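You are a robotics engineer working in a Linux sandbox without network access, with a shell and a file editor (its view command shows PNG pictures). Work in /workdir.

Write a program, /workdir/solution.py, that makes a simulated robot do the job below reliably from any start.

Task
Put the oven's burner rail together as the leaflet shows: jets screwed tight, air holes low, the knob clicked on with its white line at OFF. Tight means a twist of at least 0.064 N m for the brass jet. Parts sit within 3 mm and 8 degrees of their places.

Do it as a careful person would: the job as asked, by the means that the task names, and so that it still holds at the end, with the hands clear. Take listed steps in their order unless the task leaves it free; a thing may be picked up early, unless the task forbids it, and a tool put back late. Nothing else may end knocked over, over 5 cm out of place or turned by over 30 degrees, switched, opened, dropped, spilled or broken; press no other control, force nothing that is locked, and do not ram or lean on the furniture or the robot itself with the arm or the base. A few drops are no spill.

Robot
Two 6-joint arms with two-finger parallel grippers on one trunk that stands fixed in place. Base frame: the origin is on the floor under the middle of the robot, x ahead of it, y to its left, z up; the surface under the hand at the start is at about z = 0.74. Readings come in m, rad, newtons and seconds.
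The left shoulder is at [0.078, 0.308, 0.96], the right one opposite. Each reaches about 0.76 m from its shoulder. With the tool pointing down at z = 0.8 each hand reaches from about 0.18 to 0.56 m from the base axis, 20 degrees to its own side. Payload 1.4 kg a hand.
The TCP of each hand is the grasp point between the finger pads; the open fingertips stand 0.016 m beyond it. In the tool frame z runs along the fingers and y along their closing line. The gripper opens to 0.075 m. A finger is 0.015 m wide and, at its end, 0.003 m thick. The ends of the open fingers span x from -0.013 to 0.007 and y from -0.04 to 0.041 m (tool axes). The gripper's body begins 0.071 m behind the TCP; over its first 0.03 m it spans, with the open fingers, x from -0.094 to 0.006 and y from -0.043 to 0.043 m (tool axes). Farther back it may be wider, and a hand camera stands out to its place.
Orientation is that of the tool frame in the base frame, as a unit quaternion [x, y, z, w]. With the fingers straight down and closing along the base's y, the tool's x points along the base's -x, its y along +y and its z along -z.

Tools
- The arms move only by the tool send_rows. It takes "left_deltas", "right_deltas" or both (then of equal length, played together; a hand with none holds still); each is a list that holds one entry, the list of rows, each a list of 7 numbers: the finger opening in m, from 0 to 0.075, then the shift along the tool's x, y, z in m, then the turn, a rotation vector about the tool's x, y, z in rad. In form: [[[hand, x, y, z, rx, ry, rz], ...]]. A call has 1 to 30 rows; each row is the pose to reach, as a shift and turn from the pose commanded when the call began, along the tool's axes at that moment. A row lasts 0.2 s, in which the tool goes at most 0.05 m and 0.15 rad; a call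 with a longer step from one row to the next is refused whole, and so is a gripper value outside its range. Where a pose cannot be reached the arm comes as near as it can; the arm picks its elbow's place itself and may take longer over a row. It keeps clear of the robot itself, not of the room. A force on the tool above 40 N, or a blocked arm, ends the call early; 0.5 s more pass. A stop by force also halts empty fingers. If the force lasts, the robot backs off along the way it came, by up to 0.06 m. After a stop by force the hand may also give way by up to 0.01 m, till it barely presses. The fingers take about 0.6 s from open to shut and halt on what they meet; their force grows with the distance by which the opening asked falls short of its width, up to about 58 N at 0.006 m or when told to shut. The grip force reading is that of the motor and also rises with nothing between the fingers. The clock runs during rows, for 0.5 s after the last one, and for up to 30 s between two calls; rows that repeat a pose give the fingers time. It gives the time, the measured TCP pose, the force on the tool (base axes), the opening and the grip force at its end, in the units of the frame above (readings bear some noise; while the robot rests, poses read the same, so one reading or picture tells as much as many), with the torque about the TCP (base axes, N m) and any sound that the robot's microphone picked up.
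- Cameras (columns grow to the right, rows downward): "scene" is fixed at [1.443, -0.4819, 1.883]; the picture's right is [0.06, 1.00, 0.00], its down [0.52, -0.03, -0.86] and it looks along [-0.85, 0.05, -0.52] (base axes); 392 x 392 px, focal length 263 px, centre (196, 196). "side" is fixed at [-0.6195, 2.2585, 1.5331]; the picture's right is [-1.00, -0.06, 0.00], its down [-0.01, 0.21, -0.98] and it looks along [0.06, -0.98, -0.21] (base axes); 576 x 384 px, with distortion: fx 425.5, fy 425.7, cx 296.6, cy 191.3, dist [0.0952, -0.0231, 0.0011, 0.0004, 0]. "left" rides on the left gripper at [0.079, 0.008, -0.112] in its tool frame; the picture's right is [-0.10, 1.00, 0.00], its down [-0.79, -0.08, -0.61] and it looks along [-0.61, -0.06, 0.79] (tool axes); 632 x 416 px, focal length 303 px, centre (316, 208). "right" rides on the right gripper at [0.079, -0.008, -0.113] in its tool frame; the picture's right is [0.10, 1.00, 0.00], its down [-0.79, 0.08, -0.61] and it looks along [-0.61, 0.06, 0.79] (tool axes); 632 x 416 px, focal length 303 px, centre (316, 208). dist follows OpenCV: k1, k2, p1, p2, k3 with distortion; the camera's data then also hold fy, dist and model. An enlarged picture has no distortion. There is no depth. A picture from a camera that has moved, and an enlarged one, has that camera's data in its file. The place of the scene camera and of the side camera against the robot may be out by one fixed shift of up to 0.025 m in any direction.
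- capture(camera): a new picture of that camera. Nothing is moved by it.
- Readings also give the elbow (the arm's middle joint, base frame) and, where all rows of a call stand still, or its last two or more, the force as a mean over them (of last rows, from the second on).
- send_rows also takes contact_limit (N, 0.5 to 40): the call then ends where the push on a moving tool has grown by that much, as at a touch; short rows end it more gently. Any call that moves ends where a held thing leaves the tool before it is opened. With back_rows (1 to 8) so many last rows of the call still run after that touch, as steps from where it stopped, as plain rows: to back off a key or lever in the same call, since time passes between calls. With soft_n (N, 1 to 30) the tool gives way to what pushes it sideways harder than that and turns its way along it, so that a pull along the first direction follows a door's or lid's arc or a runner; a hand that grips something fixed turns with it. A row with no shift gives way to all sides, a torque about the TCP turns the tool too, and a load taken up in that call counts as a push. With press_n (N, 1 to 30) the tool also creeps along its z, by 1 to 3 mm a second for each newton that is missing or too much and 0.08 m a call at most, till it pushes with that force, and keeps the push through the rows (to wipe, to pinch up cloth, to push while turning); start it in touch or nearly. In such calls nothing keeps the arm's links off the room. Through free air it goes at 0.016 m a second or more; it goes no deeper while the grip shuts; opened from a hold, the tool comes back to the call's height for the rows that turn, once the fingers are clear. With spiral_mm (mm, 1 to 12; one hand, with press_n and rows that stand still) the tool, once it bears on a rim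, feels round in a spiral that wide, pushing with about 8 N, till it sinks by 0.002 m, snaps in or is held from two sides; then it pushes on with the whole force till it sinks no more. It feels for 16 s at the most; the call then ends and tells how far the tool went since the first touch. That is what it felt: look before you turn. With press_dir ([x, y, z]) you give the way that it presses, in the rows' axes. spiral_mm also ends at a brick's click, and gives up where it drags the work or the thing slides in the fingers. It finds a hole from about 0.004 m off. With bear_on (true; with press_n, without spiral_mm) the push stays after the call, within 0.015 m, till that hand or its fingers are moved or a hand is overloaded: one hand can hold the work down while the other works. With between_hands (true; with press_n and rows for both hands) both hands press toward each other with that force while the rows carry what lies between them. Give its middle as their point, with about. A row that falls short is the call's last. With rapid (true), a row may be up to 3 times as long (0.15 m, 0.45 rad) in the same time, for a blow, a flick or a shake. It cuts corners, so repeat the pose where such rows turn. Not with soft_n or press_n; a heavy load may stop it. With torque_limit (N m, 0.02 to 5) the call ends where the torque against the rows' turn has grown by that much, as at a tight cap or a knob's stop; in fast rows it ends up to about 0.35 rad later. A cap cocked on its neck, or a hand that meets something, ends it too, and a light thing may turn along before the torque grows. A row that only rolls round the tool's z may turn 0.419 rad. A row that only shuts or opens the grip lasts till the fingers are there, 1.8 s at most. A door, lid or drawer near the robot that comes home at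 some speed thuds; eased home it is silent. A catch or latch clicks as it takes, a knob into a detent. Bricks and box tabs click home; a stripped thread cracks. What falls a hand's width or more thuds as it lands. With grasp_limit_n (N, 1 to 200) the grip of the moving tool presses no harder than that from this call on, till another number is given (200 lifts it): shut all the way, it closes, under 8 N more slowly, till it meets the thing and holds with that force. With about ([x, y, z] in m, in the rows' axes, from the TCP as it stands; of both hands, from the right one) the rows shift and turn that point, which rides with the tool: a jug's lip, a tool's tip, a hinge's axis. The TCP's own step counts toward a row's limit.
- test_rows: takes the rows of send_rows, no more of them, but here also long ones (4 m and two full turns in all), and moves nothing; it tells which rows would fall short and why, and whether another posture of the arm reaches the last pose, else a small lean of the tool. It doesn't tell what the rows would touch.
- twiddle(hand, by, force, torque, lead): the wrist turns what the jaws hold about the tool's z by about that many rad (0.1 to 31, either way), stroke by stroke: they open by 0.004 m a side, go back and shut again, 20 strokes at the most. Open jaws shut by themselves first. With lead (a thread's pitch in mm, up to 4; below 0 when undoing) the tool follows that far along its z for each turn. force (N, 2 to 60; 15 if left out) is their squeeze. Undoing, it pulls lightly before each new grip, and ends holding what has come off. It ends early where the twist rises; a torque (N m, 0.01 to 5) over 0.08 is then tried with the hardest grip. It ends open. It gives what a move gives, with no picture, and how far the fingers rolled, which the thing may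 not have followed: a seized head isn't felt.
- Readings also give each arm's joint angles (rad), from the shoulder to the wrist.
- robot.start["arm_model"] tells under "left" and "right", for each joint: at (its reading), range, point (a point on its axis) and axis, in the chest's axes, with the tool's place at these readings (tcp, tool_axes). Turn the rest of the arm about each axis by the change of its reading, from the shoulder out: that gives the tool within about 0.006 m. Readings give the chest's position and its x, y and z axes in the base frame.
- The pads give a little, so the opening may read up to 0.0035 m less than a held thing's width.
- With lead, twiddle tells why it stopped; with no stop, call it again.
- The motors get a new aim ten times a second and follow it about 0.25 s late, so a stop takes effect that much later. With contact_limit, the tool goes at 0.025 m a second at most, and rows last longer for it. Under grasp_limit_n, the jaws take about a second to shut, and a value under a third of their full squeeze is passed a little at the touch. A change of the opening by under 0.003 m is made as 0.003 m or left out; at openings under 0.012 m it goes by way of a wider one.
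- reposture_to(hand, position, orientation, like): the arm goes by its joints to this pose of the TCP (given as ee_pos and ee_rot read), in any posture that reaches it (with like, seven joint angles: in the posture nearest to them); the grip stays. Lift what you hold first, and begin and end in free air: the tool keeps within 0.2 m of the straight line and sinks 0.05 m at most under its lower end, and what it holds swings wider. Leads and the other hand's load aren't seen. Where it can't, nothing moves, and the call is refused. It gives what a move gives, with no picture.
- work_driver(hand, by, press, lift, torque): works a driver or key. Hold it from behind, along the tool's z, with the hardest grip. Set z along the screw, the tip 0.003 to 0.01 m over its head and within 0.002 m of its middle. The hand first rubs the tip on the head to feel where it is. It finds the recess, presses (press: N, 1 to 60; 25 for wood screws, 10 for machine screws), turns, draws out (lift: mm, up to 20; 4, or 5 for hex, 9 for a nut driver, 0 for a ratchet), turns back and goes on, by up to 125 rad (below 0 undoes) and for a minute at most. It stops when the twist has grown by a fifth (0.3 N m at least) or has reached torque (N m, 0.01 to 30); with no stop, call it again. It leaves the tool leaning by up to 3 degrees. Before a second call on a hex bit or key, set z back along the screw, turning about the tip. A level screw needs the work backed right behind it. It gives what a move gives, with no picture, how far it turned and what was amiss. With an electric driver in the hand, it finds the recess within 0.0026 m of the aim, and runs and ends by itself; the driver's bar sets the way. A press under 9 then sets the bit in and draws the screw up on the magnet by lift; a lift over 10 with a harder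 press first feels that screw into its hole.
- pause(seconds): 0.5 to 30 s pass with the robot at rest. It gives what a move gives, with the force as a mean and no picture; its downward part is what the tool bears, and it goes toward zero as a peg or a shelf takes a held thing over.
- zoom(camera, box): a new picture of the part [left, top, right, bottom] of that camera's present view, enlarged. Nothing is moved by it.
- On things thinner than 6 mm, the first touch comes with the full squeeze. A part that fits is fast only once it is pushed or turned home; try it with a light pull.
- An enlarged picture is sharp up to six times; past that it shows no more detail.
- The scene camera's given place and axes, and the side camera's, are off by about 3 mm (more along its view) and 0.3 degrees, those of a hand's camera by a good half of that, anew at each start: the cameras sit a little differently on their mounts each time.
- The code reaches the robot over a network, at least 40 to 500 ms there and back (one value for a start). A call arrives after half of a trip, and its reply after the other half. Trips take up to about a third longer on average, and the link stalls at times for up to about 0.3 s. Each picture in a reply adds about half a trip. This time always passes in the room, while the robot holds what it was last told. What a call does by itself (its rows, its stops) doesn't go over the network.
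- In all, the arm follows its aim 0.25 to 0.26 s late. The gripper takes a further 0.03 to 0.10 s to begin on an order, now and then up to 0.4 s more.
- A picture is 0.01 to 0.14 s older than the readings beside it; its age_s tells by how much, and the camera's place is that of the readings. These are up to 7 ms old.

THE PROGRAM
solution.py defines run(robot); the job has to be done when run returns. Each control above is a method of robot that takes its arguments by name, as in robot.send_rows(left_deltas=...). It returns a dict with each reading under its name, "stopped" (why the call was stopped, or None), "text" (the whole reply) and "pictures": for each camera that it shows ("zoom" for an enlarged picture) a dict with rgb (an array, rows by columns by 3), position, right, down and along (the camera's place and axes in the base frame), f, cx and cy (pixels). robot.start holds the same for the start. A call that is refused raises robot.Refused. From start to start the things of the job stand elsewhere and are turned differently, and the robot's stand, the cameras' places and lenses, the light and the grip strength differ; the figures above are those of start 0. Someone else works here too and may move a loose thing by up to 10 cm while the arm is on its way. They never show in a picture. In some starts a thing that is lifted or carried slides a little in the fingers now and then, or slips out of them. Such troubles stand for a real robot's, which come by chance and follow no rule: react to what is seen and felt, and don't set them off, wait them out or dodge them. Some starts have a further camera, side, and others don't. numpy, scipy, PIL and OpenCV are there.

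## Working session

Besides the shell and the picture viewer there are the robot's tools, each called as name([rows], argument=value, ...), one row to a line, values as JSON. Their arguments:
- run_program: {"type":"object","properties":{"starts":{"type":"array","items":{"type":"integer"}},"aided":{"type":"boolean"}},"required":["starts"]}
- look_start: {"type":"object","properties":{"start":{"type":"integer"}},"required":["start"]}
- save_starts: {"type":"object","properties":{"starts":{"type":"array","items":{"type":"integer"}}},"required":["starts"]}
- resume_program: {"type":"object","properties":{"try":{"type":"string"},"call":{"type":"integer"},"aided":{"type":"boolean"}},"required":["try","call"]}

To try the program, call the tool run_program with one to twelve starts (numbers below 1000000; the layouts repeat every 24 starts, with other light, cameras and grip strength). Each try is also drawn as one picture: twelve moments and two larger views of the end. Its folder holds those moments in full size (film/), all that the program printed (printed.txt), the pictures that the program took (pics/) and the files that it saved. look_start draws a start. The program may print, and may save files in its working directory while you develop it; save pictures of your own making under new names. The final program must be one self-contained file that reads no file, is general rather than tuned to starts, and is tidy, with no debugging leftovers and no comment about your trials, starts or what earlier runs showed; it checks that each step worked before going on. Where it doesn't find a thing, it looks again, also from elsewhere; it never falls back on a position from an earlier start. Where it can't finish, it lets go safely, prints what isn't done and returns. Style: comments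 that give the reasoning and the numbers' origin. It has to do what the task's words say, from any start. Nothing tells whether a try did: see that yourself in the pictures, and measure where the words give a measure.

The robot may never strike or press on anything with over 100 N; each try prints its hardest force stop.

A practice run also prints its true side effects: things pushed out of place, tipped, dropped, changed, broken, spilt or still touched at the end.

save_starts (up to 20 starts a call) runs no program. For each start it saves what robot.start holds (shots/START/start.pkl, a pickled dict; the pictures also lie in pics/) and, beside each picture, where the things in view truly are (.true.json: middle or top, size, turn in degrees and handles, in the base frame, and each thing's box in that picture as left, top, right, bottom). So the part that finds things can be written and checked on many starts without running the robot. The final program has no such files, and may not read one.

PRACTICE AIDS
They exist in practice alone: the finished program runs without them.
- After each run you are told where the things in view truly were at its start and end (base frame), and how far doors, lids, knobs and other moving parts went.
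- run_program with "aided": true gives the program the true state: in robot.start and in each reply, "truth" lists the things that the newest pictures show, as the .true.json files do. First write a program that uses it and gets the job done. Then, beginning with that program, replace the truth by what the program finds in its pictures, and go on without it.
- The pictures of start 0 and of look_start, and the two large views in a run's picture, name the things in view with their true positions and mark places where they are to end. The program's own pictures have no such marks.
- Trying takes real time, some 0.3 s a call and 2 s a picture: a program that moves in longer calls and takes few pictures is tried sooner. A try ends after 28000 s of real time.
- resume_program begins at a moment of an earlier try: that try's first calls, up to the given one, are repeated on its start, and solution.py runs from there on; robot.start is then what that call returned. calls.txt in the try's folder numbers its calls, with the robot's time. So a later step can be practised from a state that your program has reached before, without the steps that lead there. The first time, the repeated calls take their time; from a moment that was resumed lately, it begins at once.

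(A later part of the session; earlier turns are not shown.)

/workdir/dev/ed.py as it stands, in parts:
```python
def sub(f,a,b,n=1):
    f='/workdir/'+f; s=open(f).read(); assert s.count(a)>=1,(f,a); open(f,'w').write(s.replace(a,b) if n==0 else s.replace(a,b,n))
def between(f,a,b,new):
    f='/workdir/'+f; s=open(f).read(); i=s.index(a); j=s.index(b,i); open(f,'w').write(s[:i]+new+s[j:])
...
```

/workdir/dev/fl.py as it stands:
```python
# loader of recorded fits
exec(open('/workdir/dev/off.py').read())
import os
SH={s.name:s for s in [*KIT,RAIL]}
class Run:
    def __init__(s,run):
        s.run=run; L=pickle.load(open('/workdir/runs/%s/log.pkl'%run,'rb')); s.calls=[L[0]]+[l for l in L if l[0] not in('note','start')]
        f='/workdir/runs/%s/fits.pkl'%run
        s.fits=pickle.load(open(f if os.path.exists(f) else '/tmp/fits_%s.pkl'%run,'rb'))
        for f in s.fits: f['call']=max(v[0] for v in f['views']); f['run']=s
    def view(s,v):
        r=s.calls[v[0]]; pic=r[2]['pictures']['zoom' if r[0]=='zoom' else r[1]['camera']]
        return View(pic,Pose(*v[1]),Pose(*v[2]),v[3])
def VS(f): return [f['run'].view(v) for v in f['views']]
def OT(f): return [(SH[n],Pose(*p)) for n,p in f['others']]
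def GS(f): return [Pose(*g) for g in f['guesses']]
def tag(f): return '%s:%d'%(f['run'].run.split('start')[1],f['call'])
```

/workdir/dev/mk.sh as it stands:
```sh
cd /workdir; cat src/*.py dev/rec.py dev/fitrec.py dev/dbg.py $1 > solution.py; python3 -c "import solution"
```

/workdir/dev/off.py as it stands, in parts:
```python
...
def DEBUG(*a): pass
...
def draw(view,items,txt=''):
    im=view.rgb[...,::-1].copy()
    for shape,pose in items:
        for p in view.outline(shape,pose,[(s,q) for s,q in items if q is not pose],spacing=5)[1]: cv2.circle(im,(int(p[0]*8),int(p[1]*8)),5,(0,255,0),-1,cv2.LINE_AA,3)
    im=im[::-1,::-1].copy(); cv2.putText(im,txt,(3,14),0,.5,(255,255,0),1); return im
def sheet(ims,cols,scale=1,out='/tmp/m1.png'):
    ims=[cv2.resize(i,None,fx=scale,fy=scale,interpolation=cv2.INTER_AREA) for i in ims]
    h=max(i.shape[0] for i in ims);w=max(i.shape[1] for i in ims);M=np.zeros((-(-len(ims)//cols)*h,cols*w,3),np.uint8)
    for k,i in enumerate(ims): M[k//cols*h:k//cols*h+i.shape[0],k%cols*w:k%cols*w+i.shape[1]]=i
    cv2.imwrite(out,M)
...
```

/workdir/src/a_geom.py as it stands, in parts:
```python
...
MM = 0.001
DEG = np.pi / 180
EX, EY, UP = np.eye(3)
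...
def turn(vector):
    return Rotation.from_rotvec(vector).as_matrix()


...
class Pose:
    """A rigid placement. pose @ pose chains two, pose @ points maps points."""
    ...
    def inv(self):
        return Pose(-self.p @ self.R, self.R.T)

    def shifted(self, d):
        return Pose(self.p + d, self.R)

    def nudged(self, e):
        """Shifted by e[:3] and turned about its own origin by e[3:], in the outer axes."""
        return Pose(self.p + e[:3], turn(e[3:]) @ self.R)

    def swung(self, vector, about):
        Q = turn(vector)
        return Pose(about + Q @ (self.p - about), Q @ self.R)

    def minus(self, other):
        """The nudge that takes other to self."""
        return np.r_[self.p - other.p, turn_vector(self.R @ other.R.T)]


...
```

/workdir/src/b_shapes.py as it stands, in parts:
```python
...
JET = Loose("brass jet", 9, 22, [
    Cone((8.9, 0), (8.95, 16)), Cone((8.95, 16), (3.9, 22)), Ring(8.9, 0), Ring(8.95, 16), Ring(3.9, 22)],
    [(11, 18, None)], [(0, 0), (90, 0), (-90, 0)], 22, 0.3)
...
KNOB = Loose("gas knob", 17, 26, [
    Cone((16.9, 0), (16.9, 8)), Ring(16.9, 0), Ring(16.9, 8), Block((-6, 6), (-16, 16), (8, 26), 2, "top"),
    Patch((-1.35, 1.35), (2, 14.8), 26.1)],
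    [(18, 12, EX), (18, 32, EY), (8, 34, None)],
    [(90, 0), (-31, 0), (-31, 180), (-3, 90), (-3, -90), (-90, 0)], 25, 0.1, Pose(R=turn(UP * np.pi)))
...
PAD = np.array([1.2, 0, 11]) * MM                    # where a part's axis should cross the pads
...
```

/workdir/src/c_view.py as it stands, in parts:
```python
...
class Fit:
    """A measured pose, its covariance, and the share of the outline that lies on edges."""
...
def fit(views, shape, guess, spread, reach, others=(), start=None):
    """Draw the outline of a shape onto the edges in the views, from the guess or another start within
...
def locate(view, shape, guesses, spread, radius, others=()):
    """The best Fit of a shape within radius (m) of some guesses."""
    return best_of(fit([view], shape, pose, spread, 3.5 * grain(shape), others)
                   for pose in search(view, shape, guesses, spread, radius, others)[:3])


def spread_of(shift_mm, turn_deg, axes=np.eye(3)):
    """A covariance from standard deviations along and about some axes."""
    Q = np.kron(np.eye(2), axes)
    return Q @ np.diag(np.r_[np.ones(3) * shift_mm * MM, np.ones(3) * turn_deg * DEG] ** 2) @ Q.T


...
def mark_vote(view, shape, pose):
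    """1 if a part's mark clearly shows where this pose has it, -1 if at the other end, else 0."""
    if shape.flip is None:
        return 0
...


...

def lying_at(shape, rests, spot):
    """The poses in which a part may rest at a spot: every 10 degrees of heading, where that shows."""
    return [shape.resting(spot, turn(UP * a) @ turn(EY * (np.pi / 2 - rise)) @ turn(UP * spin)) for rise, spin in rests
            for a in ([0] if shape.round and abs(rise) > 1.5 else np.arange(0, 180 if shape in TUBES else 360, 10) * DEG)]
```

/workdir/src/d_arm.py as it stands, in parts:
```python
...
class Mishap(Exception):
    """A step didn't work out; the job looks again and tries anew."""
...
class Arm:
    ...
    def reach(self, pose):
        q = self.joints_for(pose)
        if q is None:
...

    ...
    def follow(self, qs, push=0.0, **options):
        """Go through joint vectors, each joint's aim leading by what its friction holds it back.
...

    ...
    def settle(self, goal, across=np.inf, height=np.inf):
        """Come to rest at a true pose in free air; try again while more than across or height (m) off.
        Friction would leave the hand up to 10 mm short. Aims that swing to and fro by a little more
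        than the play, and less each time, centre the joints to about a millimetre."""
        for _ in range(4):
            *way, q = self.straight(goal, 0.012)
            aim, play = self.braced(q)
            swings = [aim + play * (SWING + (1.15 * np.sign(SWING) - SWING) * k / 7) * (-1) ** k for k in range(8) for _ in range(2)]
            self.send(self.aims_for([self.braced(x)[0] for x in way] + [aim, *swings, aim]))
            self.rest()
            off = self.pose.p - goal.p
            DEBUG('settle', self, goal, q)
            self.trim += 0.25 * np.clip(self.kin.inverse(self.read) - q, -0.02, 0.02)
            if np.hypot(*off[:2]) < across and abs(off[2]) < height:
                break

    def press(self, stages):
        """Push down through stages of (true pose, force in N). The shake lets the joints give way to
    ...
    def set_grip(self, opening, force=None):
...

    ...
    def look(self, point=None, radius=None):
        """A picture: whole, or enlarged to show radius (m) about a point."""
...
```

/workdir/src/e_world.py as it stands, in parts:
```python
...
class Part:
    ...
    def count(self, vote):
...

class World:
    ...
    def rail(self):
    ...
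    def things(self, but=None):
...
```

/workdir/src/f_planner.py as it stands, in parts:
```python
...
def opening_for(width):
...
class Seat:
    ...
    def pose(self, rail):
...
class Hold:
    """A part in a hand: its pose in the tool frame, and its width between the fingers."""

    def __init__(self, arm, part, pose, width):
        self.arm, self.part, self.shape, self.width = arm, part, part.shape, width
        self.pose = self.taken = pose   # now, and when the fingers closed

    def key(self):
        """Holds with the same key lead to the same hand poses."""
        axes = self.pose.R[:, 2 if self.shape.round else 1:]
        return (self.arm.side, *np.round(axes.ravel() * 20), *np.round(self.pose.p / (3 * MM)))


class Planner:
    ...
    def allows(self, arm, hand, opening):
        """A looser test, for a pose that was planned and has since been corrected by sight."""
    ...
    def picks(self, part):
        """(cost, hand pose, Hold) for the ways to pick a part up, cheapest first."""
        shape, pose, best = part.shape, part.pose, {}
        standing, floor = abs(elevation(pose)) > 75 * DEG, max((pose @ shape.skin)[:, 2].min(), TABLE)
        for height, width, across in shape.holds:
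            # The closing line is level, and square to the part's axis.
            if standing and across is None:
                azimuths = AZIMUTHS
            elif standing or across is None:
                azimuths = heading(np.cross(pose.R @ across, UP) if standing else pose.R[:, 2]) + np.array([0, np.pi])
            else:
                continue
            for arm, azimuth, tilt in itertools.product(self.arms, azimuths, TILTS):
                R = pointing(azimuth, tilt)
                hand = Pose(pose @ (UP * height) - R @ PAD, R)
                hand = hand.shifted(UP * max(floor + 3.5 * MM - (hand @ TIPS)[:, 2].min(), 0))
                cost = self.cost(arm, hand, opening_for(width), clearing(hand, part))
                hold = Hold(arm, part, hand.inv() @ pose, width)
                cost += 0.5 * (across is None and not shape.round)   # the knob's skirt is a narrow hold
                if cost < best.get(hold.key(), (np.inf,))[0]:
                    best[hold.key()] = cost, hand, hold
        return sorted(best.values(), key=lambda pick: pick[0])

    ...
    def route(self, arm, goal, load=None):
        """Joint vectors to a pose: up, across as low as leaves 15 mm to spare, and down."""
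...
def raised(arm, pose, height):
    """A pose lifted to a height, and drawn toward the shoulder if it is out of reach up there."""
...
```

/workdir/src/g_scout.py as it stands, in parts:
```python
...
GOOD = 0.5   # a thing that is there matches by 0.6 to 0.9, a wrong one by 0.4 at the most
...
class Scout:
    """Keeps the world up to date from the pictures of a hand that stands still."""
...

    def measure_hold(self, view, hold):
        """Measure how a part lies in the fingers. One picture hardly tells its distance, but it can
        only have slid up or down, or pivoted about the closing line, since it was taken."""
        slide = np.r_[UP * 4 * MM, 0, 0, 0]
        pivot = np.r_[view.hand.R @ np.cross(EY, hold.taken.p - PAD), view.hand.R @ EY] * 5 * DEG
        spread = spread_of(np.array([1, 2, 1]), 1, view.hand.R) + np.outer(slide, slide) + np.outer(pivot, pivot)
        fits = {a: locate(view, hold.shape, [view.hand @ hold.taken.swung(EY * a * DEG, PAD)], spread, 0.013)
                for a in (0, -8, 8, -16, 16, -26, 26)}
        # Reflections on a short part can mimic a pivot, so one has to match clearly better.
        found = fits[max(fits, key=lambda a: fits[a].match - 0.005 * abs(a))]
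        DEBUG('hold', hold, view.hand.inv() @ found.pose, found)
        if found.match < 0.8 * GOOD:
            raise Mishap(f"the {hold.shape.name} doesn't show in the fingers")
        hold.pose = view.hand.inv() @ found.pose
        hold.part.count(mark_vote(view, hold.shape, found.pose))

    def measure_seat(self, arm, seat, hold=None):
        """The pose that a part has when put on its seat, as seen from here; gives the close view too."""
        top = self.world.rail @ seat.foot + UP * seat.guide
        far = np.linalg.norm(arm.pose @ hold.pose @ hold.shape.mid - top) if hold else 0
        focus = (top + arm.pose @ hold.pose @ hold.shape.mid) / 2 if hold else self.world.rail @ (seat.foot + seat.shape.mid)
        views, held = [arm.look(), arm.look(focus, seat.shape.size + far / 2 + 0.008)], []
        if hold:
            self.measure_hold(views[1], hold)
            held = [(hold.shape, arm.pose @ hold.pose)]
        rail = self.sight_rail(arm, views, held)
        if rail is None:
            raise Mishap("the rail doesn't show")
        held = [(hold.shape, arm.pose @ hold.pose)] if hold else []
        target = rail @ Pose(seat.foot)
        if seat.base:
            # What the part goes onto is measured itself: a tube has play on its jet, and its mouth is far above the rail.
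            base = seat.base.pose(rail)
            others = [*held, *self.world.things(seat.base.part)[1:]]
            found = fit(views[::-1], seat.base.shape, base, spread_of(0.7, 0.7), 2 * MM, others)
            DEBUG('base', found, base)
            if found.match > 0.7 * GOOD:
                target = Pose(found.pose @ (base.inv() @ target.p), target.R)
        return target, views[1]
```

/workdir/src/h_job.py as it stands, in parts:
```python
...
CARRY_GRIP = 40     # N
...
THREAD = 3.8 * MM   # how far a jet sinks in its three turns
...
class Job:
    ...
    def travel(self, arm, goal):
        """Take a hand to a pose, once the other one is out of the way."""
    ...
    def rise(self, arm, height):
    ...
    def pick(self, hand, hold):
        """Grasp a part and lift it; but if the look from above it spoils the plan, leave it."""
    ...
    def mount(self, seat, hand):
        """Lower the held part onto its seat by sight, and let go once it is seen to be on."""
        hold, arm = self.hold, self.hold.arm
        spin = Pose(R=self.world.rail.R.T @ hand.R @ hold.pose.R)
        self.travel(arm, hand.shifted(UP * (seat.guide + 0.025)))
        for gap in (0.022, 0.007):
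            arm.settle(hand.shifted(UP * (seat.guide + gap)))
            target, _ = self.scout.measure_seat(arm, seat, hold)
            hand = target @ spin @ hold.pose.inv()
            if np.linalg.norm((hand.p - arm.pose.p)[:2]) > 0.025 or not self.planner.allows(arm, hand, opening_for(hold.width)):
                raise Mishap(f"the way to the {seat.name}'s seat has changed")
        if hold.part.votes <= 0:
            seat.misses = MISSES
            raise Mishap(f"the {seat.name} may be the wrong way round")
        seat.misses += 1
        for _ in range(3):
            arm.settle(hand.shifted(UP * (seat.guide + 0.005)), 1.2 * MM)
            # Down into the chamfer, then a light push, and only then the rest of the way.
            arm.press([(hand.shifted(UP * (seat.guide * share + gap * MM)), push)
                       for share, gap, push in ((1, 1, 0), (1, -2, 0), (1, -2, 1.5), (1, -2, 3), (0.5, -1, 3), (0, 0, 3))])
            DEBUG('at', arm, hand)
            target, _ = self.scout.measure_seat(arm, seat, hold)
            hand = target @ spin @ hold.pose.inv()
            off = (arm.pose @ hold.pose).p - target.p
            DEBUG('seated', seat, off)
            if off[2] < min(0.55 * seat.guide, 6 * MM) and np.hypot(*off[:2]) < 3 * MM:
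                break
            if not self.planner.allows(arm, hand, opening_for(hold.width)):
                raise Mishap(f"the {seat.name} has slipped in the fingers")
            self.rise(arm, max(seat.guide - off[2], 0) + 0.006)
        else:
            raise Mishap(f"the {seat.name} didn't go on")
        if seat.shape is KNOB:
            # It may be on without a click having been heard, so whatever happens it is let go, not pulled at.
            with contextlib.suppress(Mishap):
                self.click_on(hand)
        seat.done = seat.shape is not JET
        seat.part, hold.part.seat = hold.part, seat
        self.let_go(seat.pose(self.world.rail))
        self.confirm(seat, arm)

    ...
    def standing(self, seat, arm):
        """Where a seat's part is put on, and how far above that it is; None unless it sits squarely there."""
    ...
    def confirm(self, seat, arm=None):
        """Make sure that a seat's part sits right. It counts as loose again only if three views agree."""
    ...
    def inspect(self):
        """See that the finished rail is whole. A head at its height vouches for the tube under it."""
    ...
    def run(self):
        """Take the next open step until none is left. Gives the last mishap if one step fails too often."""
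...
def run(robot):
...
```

View /tmp/a.png

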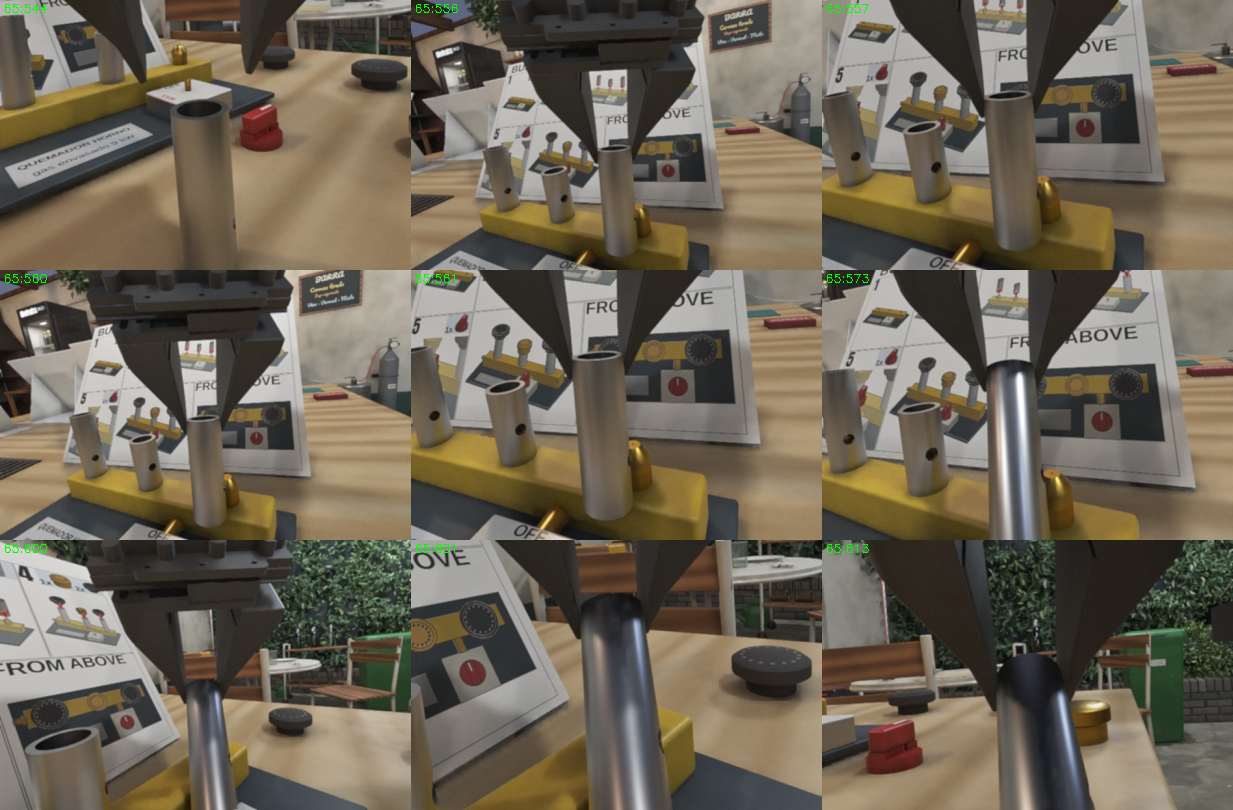

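```bash
cd /workdir; rm -rf /tmp/src_pre035; cp -r src /tmp/src_pre035; cat > /tmp/e1.py <<'EOF'
exec(open('/workdir/dev/ed.py').read())
# settle: complain if it doesn't get there
sub(D,'''        than the play, and less each time, centre the joints to about a millimetre."""
        for _ in range(4):''','''        than the play, and less each time, centre the joints to about a millimetre."""
        for _ in range(5):''')
sub(D,'''            if np.hypot(*off[:2]) < across and abs(off[2]) < height:
                break
''','''            excess = max(np.hypot(*off[:2]) - across, abs(off[2]) - height)
            if excess < 0:
                break
        if excess > 2.5 * MM:
            raise Mishap("the hand doesn't come to its place")
''')
# hold: slides and spins
between(G,'    def measure_hold(','        # Reflections on a short','''    def measure_hold(self, view, hold):
        """Measure how a part lies in the fingers. One picture hardly tells its distance, but since it was
        taken it can only have slid up or down, pivoted about the closing line or rolled about its axis."""
        taken, R = view.hand @ hold.taken, view.hand.R
        ways = [np.r_[UP * 4 * MM, 0, 0, 0], np.r_[R @ np.cross(EY, hold.taken.p - PAD), R @ EY] * 5 * DEG, np.r_[0, 0, 0, taken.R[:, 2] * 5 * DEG]]
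        spread = spread_of(np.array([1, 2, 1]), 1, R) + sum(np.outer(way, way) for way in ways)
        # A tube may slide on until its upper end is at the pads.
        left = hold.shape.height - (hold.taken.inv() @ PAD)[2] if hold.shape in TUBES else MM
        slid = [pose for slide in np.arange(0, max(left, MM), 0.018) for pose in spun(hold.shape, hold.taken @ Pose(-UP * slide))]
        fits = {a: locate(view, hold.shape, [view.hand @ pose.swung(EY * a * DEG, PAD) for pose in slid], spread, 0.013)
                for a in (0, -8, 8, -16, 16, -26, 26)}
''')
sub(C,'''def lying_at(''','''def spun(shape, pose):
    """A pose and, where that shows, the same turned about its axis by up to 40 degrees."""
    return [pose] if shape.round else [pose @ Pose(R=turn(UP * a * DEG)) for a in range(-40, 41, 8)]


def lying_at(''')
between(G,'''        if rail is None:
            raise Mishap("the rail doesn't show")''','        return target, views[1]','''        held = [(hold.shape, arm.pose @ hold.pose)] if hold else []
        target, sure = (rail or self.world.rail) @ Pose(seat.foot), rail is not None
        if seat.base:
            # What the part goes onto is measured itself: a tube has play on its jet, and its mouth is far
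            # above the rail. A steeply tilted hand sees nothing else.
            shape, base = seat.base.shape, seat.base.pose(rail or self.world.rail)
            others = [*held, *self.world.things(seat.base.part)[1:]]
            found = (fit(views[::-1], shape, base, spread_of(0.7, 0.7), 2 * MM, others) if sure
                     else locate(views[1], shape, [base], spread_of(4, 1), 0.012, others))
            DEBUG('base', found, base)
            if found.match > (0.7 if sure else 1) * GOOD:
                target, sure = Pose(found.pose @ (base.inv() @ target.p), target.R), True
        if not sure:
            raise Mishap("the rail doesn't show")
''')
# mount
between(H,'''        for _ in range(3):
            arm.settle(hand.shifted(UP * (seat.guide + 0.005))''','''        else:
            raise Mishap(f"the {seat.name} didn't go on")''','''        centred = False
        for force in (3, 4.5, 6, 8):   # an outstretched arm needs more to give way sideways
            if not centred:
                arm.settle(hand.shifted(UP * (seat.guide + 0.005)), 1.2 * MM)
            # Down into the chamfer, then a light push, and only then the rest of the way.
            arm.press([(hand.shifted(UP * (seat.guide * share + gap * MM)), force * push)
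                       for share, gap, push in ((1, 1, 0), (1, -2, 0), (1, -2, 0.5), (1, -2, 1), (0.5, -1, 1), (0, 0, 1))[3 * centred:]])
            DEBUG('at', arm, hand)
            target, _ = self.scout.measure_seat(arm, seat, hold)
            hand = target @ spin @ hold.pose.inv()
            off = (arm.pose @ hold.pose).p - target.p
            DEBUG('seated', seat, off)
            if off[2] < min(0.55 * seat.guide, 6 * MM) and np.hypot(*off[:2]) < 3 * MM:
                break
            if not self.planner.allows(arm, hand, opening_for(hold.width)):
                raise Mishap(f"the {seat.name} has slipped in the fingers")
            centred = not centred and np.hypot(*off[:2]) < 1.5 * MM and off[2] < seat.guide
            if not centred:
                self.rise(arm, max(seat.guide - off[2], 0) + 0.006)
''')
sub(H,'''        self.travel(arm, hand.shifted(UP * (seat.guide + 0.025)))
        for gap in (0.022, 0.007):''','''        self.travel(arm, raised(arm, hand, hand.p[2] + seat.guide + 0.025 + hold.slack()))
        if hold.slack() > 0.01:
            self.scout.measure_hold(arm.look(arm.pose @ hold.pose.p, hold.shape.height), hold)
            hand = self.world.rail @ Pose(seat.foot) @ spin @ hold.pose.inv()
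            if not self.planner.allows(arm, hand, opening_for(hold.width)):
                raise Mishap(f"the {seat.name} has slipped in the fingers")
        for gap in (0.022, 0.007):''')
sub(F,'''    def key(self):''','''    def slack(self):
        """How far the part could slide down and still be held: a tube, until its upper end is at the pads."""
        return max(self.shape.height - (self.pose.inv() @ PAD)[2], 0.0) * (self.shape in TUBES)

    def key(self):''')
EOF
cat dev/ed.py
```

```text
def sub(f,a,b,n=1):
    f='/workdir/'+f; s=open(f).read(); assert s.count(a)>=1,(f,a); open(f,'w').write(s.replace(a,b) if n==0 else s.replace(a,b,n))
def between(f,a,b,new):
    f='/workdir/'+f; s=open(f).read(); i=s.index(a); j=s.index(b,i); open(f,'w').write(s[:i]+new+s[j:])
A,B,C,D,E,F,G,H=['src/'+x+'.py' for x in 'a_geom b_shapes c_view d_arm e_world f_planner g_scout h_job'.split()]
```

```bash
cd /workdir; python3 - <<'EOF'
s=open('/tmp/e1.py').read()
s=s.replace('''        # A tube may slide on until its upper end is at the pads.
        left = hold.shape.height - (hold.taken.inv() @ PAD)[2] if hold.shape in TUBES else MM
        slid = [pose for slide in np.arange(0, max(left, MM), 0.018) for pose in spun(hold.shape, hold.taken @ Pose(-UP * slide))]
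''','''        slid = [pose for slide in np.arange(0, hold.slack() + MM, 0.017) for pose in spun(hold.shape, hold.taken @ Pose(-UP * slide))]
''')
s=s.replace("max(self.shape.height - (self.pose.inv() @ PAD)[2], 0.0) * (self.shape in TUBES)","max(self.shape.height - (self.taken.inv() @ PAD)[2], 0.0) * (self.shape in TUBES)")
s=s.replace('''        if hold.slack() > 0.01:
''','''        if hold.slack():
''')
s+='''
sub(F,"""    def route(self, arm, goal, load=None):
        \\"\\"\\"Joint vectors to a pose: up, across as low as leaves 15 mm to spare, and down.\\"\\"\\"
""","""    def route(self, arm, goal, hold=None):
        \\"\\"\\"Joint vectors to a pose: up, across as low as leaves 15 mm to spare, and down.
        If it can, it also leaves room for a held part to slide.\\"\\"\\"
        load, slack = (hold.pose @ hold.shape.skin, hold.slack()) if hold else (None, 0.0)
""")
sub(F,"""            if spare > best[0]:
                best = spare, up + across + across[-1:] + down
            if spare >= 0:
                break
""","""            if min(spare, 0) >= best[0]:
                best = min(spare, 0), up + across + across[-1:] + down
            slack -= 0.02 * (spare >= 0)
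            if slack < 0:
                break
""")
sub(H,"""        load = self.hold.pose @ self.hold.shape.skin if self.hold else None
        arm.follow(self.planner.route(arm, goal, load))""","""        arm.follow(self.planner.route(arm, goal, self.hold))""")
sub(H,"arm.look(arm.pose @ hold.pose @ hold.shape.mid, hold.shape.size + 0.012), hold)","arm.look(arm.pose @ hold.pose @ hold.shape.mid, hold.shape.size + hold.slack() / 2 + 0.012), hold)")
# knob angle
between(H,"    def standing(","    def confirm(","""    def standing(self, seat, arm):
        \\"\\"\\"The pose of a part put on its seat, and the nudge from there to where the seat's part
        is seen; None unless it sits squarely there.\\"\\"\\"
        try:
            target, view = self.scout.measure_seat(arm, seat)
        except Mishap:
            return None
        spread = spread_of(np.array([2, 2, 4]), np.array([3, 3, 6]))
        found = locate(view, seat.shape, spun(seat.shape, target), spread, 0.012, self.world.things(seat.part)[1:])
        DEBUG('standing', seat, found, target)
        off = found.pose.minus(target)
        seat.part.count(mark_vote(view, seat.shape, found.pose))
        highest = (seat.home - seat.foot)[2] * seat.done + (2.5 if seat.shape is JET or seat.shape is KNOB else 3.5) * MM
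        square = np.hypot(*off[:2]) < 3 * MM and off[2] < highest and np.hypot(*off[3:5]) < 8 * DEG
        return (target, off) if found.match > 0.8 * GOOD and square and seat.part.votes > 0 else None

""")
sub(H,"arm.pose.inv() @ seen[0]))","arm.pose.inv() @ seen[0].p))")
sub(H,"""        _, height = self.confirm(seat, arm)
        if not tight or height > -0.4 * THREAD:""","""        _, off = self.confirm(seat, arm)
        if not tight or off[2] > -0.4 * THREAD:""")
sub(H,"""    # ------------------------------------------------------------------------ the whole
""","""    def turn_to_off(self, seat, twist):
        \\"\\"\\"Turn the clicked-on knob by its fin, which is seen to stand askew by twist.\\"\\"\\"
        seat.part.pose = seat.pose(self.world.rail) @ Pose(R=turn(UP * twist))
        picks = [pick for pick in self.planner.picks(seat.part) if pick[2].width < KNOB.radius]
        if not picks:
            raise Mishap("no hand can get at the knob's fin")
        _, hand, hold = picks[0]
        arm, hold.arm.grip = hold.arm, opening_for(hold.width)
        self.travel(arm, hand.shifted(UP * 0.025))
        seen = self.standing(seat, arm)
        if not seen:
            raise Mishap("the knob doesn't show from where it is to be turned")
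        knob = seen[0].nudged(seen[1] * (1, 1, 1, 0, 0, 1))
        hand = knob @ hold.pose.inv()
        arm.settle(hand, 2 * MM, 2.5 * MM)
        arm.set_grip(0, CARRY_GRIP)
        arm.follow([arm.reach(hand.swung(-UP * seen[1][5] * k / 8, knob.p)) for k in range(1, 9)], torque_limit=KNOB_TWIST)
        arm.set_grip(opening_for(hold.width))
        self.rise(arm, 0.03)

    # ------------------------------------------------------------------------ the whole
""")
between(H,"    def inspect(","    def run(","""    def inspect(self):
        \\"\\"\\"Whether the finished rail is right as it is. A head at its height vouches for the tube under it.\\"\\"\\"
        for seat in self.seats[-4:]:
            try:
                _, off = self.confirm(seat)
            except Mishap:
                if seat.base and not seat.part:
                    self.confirm(seat.base)
                raise
        if abs(off[5]) < 4 * DEG:   # half of what is allowed
            return True
        self.turn_to_off(seat, off[5])
        return False

""")
sub(H,"""                    self.inspect()
                    inspected = True
""","""                    inspected = self.inspect()
""")
sub(H,"THREAD = 3.8","KNOB_TWIST = 0.3    # N m; the knob turns on its shaft at about 0.15\\nTHREAD = 3.8")
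'''
open('/tmp/e1.py','w').write(s)
EOF
python3 /tmp/e1.py && sh dev/mk.sh && cat dev/own.py dev/fitrec.py
```

```text
# own(run,n): replay with the run's own sources; gives (G, job)
import pickle,sys
def own(run,n):
    G={'__name__':'m'}; exec(open('/workdir/runs/%s/solution.py'%run).read(),G)
    class End(BaseException): pass
    class Play:
        class Refused(Exception): pass
        def __init__(s):
            L=pickle.load(open('/workdir/runs/'+run+'/log.pkl','rb')); s.start=L[0][2]; s.old=[l for l in L if l[0] not in('note','start')][:n]; G['LOG'].append(L[0])
        def __getattr__(s,k):
            def g(**kw):
                if not s.old: raise End()
                l=s.old.pop(0); assert l[0]==k; G['LOG'].append(l); return l[2]
            return g
    job=G['Job'](Play()); G['MAXMISHAPS']=99
    try: job.run()
    except End: pass
    return G,job

FITS=[]; _depth=[0]; _look=Arm.look; _locate=locate; _fit=fit
def _P(p): return (p.p,p.R)
def _lk(s,*a):
    v=_look(s,*a); v.call=ncalls(); return v
Arm.look=_lk
def _wrap(f,kind):
    def g(views,shape,guesses,spread,radius,others=(),*more):
        import sys as _s
        _depth[0]+=1
        try: r=f(views,shape,guesses,spread,radius,others,*more)
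        finally: _depth[0]-=1
        if not _depth[0] and r.pose is not None:
            fr=_s._getframe(1)
            while fr.f_code.co_name.startswith('<'): fr=fr.f_back
            FITS.append(dict(kind=kind,by=fr.f_code.co_name,views=[(v.call,_P(v.eye),_P(v.hand),v.opening) for v in (views if type(views) is list else [views])],shape=shape.name,
                guesses=[_P(x) for x in (guesses if kind=='locate' else [guesses])],spread=spread,radius=radius,others=[(s.name,_P(p)) for s,p in others],pose=_P(r.pose),match=r.match,count=r.count))
        return r
    return g
locate=_wrap(_locate,'locate'); fit=_wrap(_fit,'fit')
```

```bash
cd /workdir; cat > dev/t22.py <<'EOF'
exec(open('/workdir/dev/fl.py').read())
ims=[]
for run in sys.argv[1:]:
    R=Run(run); by=collections.defaultdict(list)
    for f in R.fits:
        if f['by']=='measure_hold': by[f['call']].append(f)
    same=0
    for call,fs in by.items():
        v=VS(fs[0])[0]; shape=SH[fs[0]['shape']]; taken=v.hand.inv()@GS(fs[0])[0]
        old=max(zip((0,8,8,16,16,26,26),fs),key=lambda x:x[1]['match']-0.005*x[0])[1]; op=v.hand.inv()@Pose(*old['pose'])
        h=Hold(None,Part(shape,Pose()),taken,0); res=[]
        def DEBUG(k,*a): res.append(a[2].match)
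        try: Scout.measure_hold(None,v,h)
        except Mishap: pass
        e=h.pose.minus(op)
        if np.linalg.norm(e[:3])>0.0015 or np.linalg.norm(np.cross(e[3:],op.R[:,2]) if shape.round else e[3:])>2*DEG:
            print(tag(old),shape.name,'%.2f -> %.2f'%(old['match'],res[0]),e[:3]*1e3,np.degrees(e[3:])); ims.append(draw(v,[(shape,v.hand@h.pose)],tag(old)))
        else: same+=1
    print(run,'same',same)
if ims: sheet(ims[:16],4,0.5,'/tmp/m%s.png'%os.environ.get('O','1'))
EOF
export OMP_NUM_THREADS=1; (O=1 python3 dev/t22.py 032_start65 032_start62 032_start55 > /tmp/o1 2>&1 &  O=2 python3 dev/t22.py 032_start57 032_start59 032_start76 > /tmp/o2 2>&1; wait); cat /tmp/o1 /tmp/o2
```

```text
65:557 long mixer tube 0.50 -> 0.64 [19.5 -0.1 14.3] [0.3 5.8 0.2]
65:561 long mixer tube 0.52 -> 0.60 [20.8 -0.1 16. ] [-0.   4.3 -0.5]
65:573 long mixer tube 0.35 -> 0.39 [-0.7  0.5 -1.8] [ 0.   1.4 -0. ]
65:579 long mixer tube 0.39 -> 0.53 [27.4 -2.1  0.5] [ 0.7 17.8  0.5]
65:585 long mixer tube 0.48 -> 0.56 [ 5.6 -0.5  6.1] [-1.   3.1 -1. ]
65:589 long mixer tube 0.42 -> 0.48 [ 6.6 -0.3  5.4] [-1.6  3.8 -1.4]
65:601 long mixer tube 0.46 -> 0.46 [24.2  1.6 22.4] [ 3.4 -3.4  4.6]
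65:608 long mixer tube 0.35 -> 0.56 [23.3 -0.7 -1.3] [-1.4 18.9 -1.9]
65:684 long mixer tube 0.61 -> 0.60 [ 0.3 -0.1  0.4] [-0.3  3.   0.2]
65:696 long mixer tube 0.71 -> 0.74 [-1.7 -0.1  1.7] [-0.2  0.   0.1]
65:855 gas knob 0.78 -> 0.80 [ 0. -0.  0.] [ 6.6 -0.   6.8]
032_start65 same 38
62:652 gas knob 0.62 -> 0.83 [-0.2  0.   0.3] [ 5.  -0.1 14.2]
62:656 gas knob 0.61 -> 0.81 [-0.1  0.   0.1] [ 4.7 -0.  14.1]
62:662 gas knob 0.62 -> 0.80 [-0.1  0.   0.1] [ 4.9 -0.  14.5]
032_start62 same 34
55:776 gas knob 0.86 -> 0.79 [ 0.  -0.   0.1] [-22.4   0.3 -31.9]
032_start55 same 38
032_start57 same 38
59:629 gas knob 0.71 -> 0.83 [-0.   0.1 -0.2] [-1.5 -0.4 -3.1]
59:633 gas knob 0.70 -> 0.82 [ 0.1  0.1 -0.4] [-1.4 -0.4 -3.1]
59:639 gas knob 0.78 -> 0.83 [ 0.   0.1 -0.2] [-1.4 -0.2 -2.6]
032_start59 same 33
032_start76 same 46
```

View /tmp/m1.png

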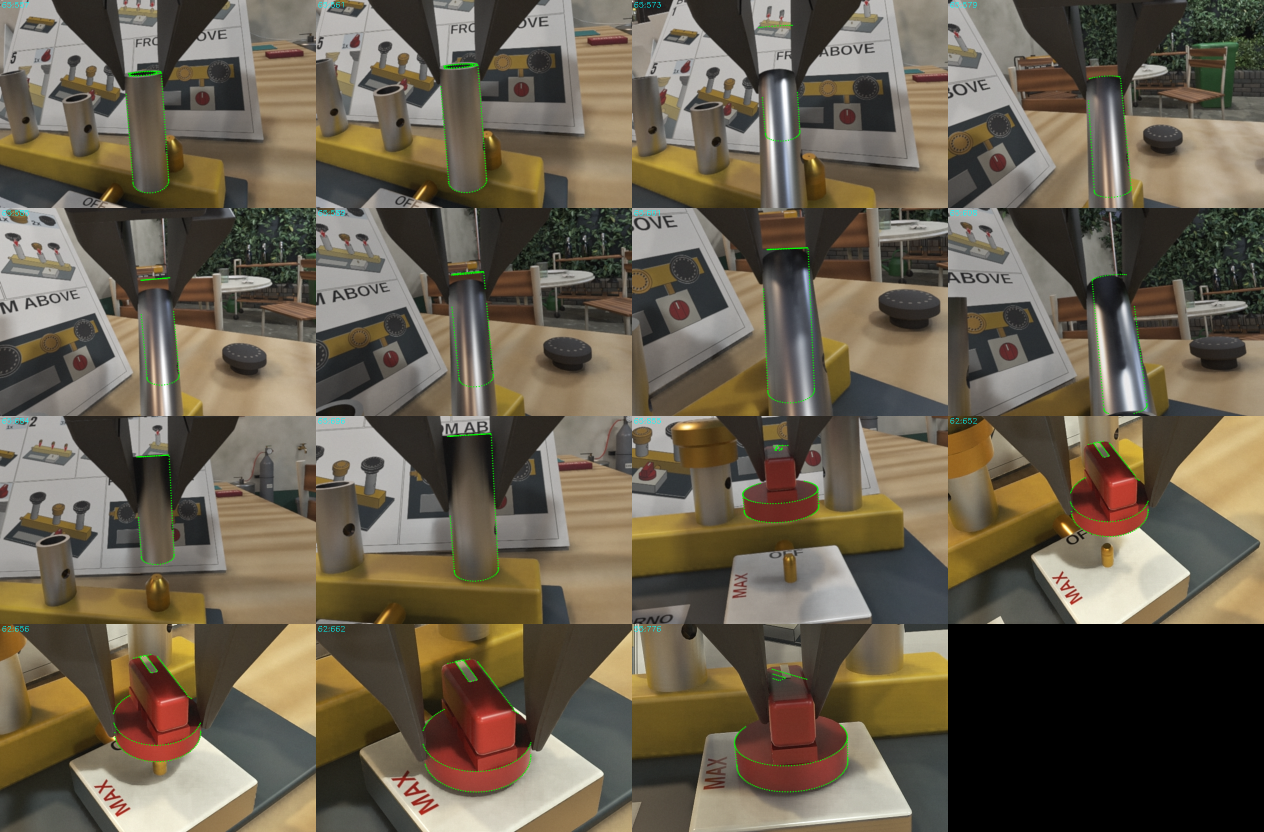

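```bash
cd /workdir; grep 'plan.*gakn' runs/032_start59/dbg.txt | tail -1; cat > /tmp/e2.py <<'EOF'
exec(open('/workdir/dev/ed.py').read())
between(G,'    def measure_hold(','        DEBUG(\'hold\'','''    def measure_hold(self, view, hold):
        """Measure how a part lies in the fingers. One picture hardly tells its distance, but since it was
        taken it can only have slid up or down, pivoted about the closing line or rolled about its axis."""
        R, axis = view.hand.R, view.hand.R @ hold.taken.R[:, 2]
        ways = [np.r_[UP * 4 * MM, 0, 0, 0], np.r_[R @ np.cross(EY, hold.taken.p - PAD), R @ EY] * 5 * DEG, np.r_[0, 0, 0, axis * 3 * DEG]]
        spread = spread_of(np.array([1, 2, 1]), 1, R) + sum(np.outer(way, way) for way in ways)
        rolled = spun(hold.shape, hold.taken) if hold.rolls else [hold.taken]
        slid = [pose @ Pose(-UP * slide) for pose in rolled for slide in np.arange(0, hold.slack() + MM, 0.017)]
        found, merit = Fit(None), -1
        for a in (0, -8, 8, -16, 16, -26, 26, -36, 36, -47, 47):
            if abs(a) <= 16 or found.match < 0.65:
                other = locate(view, hold.shape, [view.hand @ pose.swung(EY * a * DEG, PAD) for pose in slid], spread, 0.013)
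                # Reflections on a short part can mimic a pivot, so one has to match clearly better.
                if other.match - 0.005 * min(abs(a), 20) > merit:
                    found, merit = other, other.match - 0.005 * min(abs(a), 20)
''')
sub(F,'''    """A part in a hand: its pose in the tool frame, and its width between the fingers."""

    def __init__(self, arm, part, pose, width):
        self.arm, self.part, self.shape, self.width = arm, part, part.shape, width
''','''    """A part in a hand: its pose in the tool frame, its width between the fingers, and whether it is round there."""

    def __init__(self, arm, part, pose, width, rolls):
        self.arm, self.part, self.shape, self.width, self.rolls = arm, part, part.shape, width, rolls
''')
sub(F,"hand.inv() @ pose, width)","hand.inv() @ pose, width, across is None)")
sub(F,"cost += 0.5 * (across is None and not shape.round)   # the knob's skirt is a narrow hold","cost += 0.5 * (hold.rolls and not shape.round)   # the knob's skirt is a narrow hold")
EOF
python3 /tmp/e2.py; sed -i 's/h=Hold(None,Part(shape,Pose()),taken,0)/h=Hold(None,Part(shape,Pose()),taken,0,v.opening>0.02)/' dev/t22.py
export OMP_NUM_THREADS=1; (O=1 python3 dev/t22.py 032_start65 032_start62 032_start55 > /tmp/o1 2>&1 &  O=2 python3 dev/t22.py 032_start57 032_start59 032_start76 > /tmp/o2 2>&1; wait); cat /tmp/o1 /tmp/o2
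```

```text
612 1483s plan left gakn [299.5,97.5,760.9] az-30 t20 w34
65:557 long mixer tube 0.50 -> 0.64 [19.5 -0.1 14.2] [0.2 6.1 0.3]
65:561 long mixer tube 0.52 -> 0.61 [20.8 -0.1 15.9] [ 0.1  4.3 -0.4]
65:573 long mixer tube 0.35 -> 0.68 [ 43.9   4.4 -17.8] [ 1.  37.7  2.8]
65:579 long mixer tube 0.39 -> 0.75 [ 37.4   0.6 -18.7] [ 1.2 33.5  2.7]
65:585 long mixer tube 0.48 -> 0.55 [ 5.3 -0.5  6.4] [-0.3  3.  -0.4]
65:589 long mixer tube 0.42 -> 0.46 [ 6.8 -0.2  5.3] [-0.6  3.7 -0.3]
65:601 long mixer tube 0.46 -> 0.77 [ 45.1  -0.5 -17.2] [ 0.3 32.6  0.5]
65:608 long mixer tube 0.35 -> 0.60 [ 31.3   5.4 -19.4] [-0.  36.6  0.5]
65:613 long mixer tube 0.45 -> 0.73 [ 35.5   6.1 -33.8] [ 0.1 47.6  1.2]
65:684 long mixer tube 0.61 -> 0.60 [ 0.3 -0.1  0.4] [-0.3  3.   0.2]
65:696 long mixer tube 0.71 -> 0.74 [-1.7 -0.1  1.7] [-0.1  0.   0.1]
032_start65 same 38
62:652 gas knob 0.62 -> 0.82 [-0.1  0.   0.2] [ 5.2  0.  14.4]
62:656 gas knob 0.61 -> 0.81 [-0.   0.   0.1] [ 4.8  0.1 14.4]
62:662 gas knob 0.62 -> 0.80 [-0.1  0.   0.1] [ 4.9 -0.  14.5]
032_start62 same 34
032_start55 same 39
032_start57 same 38
59:629 gas knob 0.71 -> 0.82 [-0.1  0.1 -0.1] [-2.1 -0.7 -3.8]
59:633 gas knob 0.70 -> 0.81 [ 0.   0.1 -0.4] [-1.9 -0.6 -3.9]
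032_start59 same 34
032_start76 same 46
```

View /tmp/m1.png

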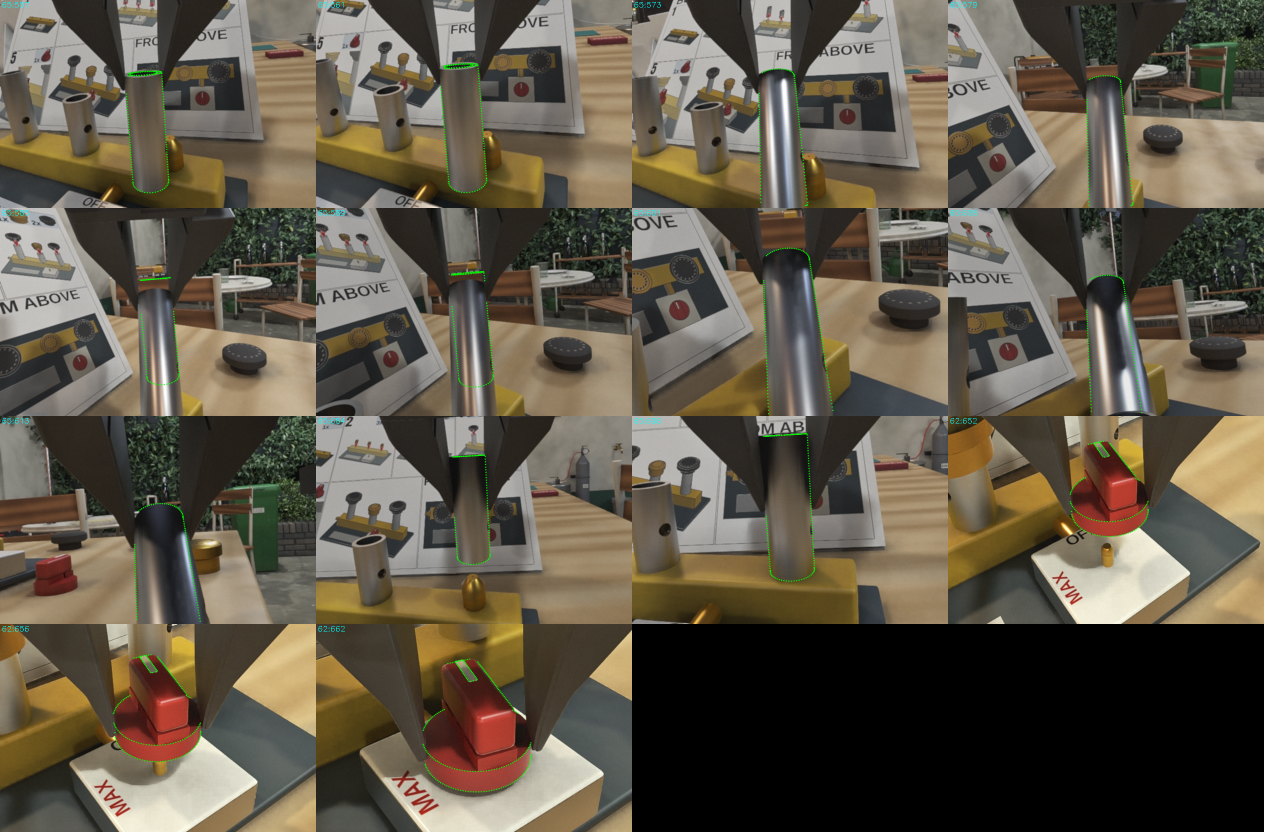

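```bash
cd /workdir; sh dev/mk.sh; ls replay.txt; df -h /workdir | tail -1; du -sh runs
```

```text
/dev/vda        252G  6.7G   75G   9% /
5.0G	runs
ls: cannot access 'replay.txt': No such file or directory
```

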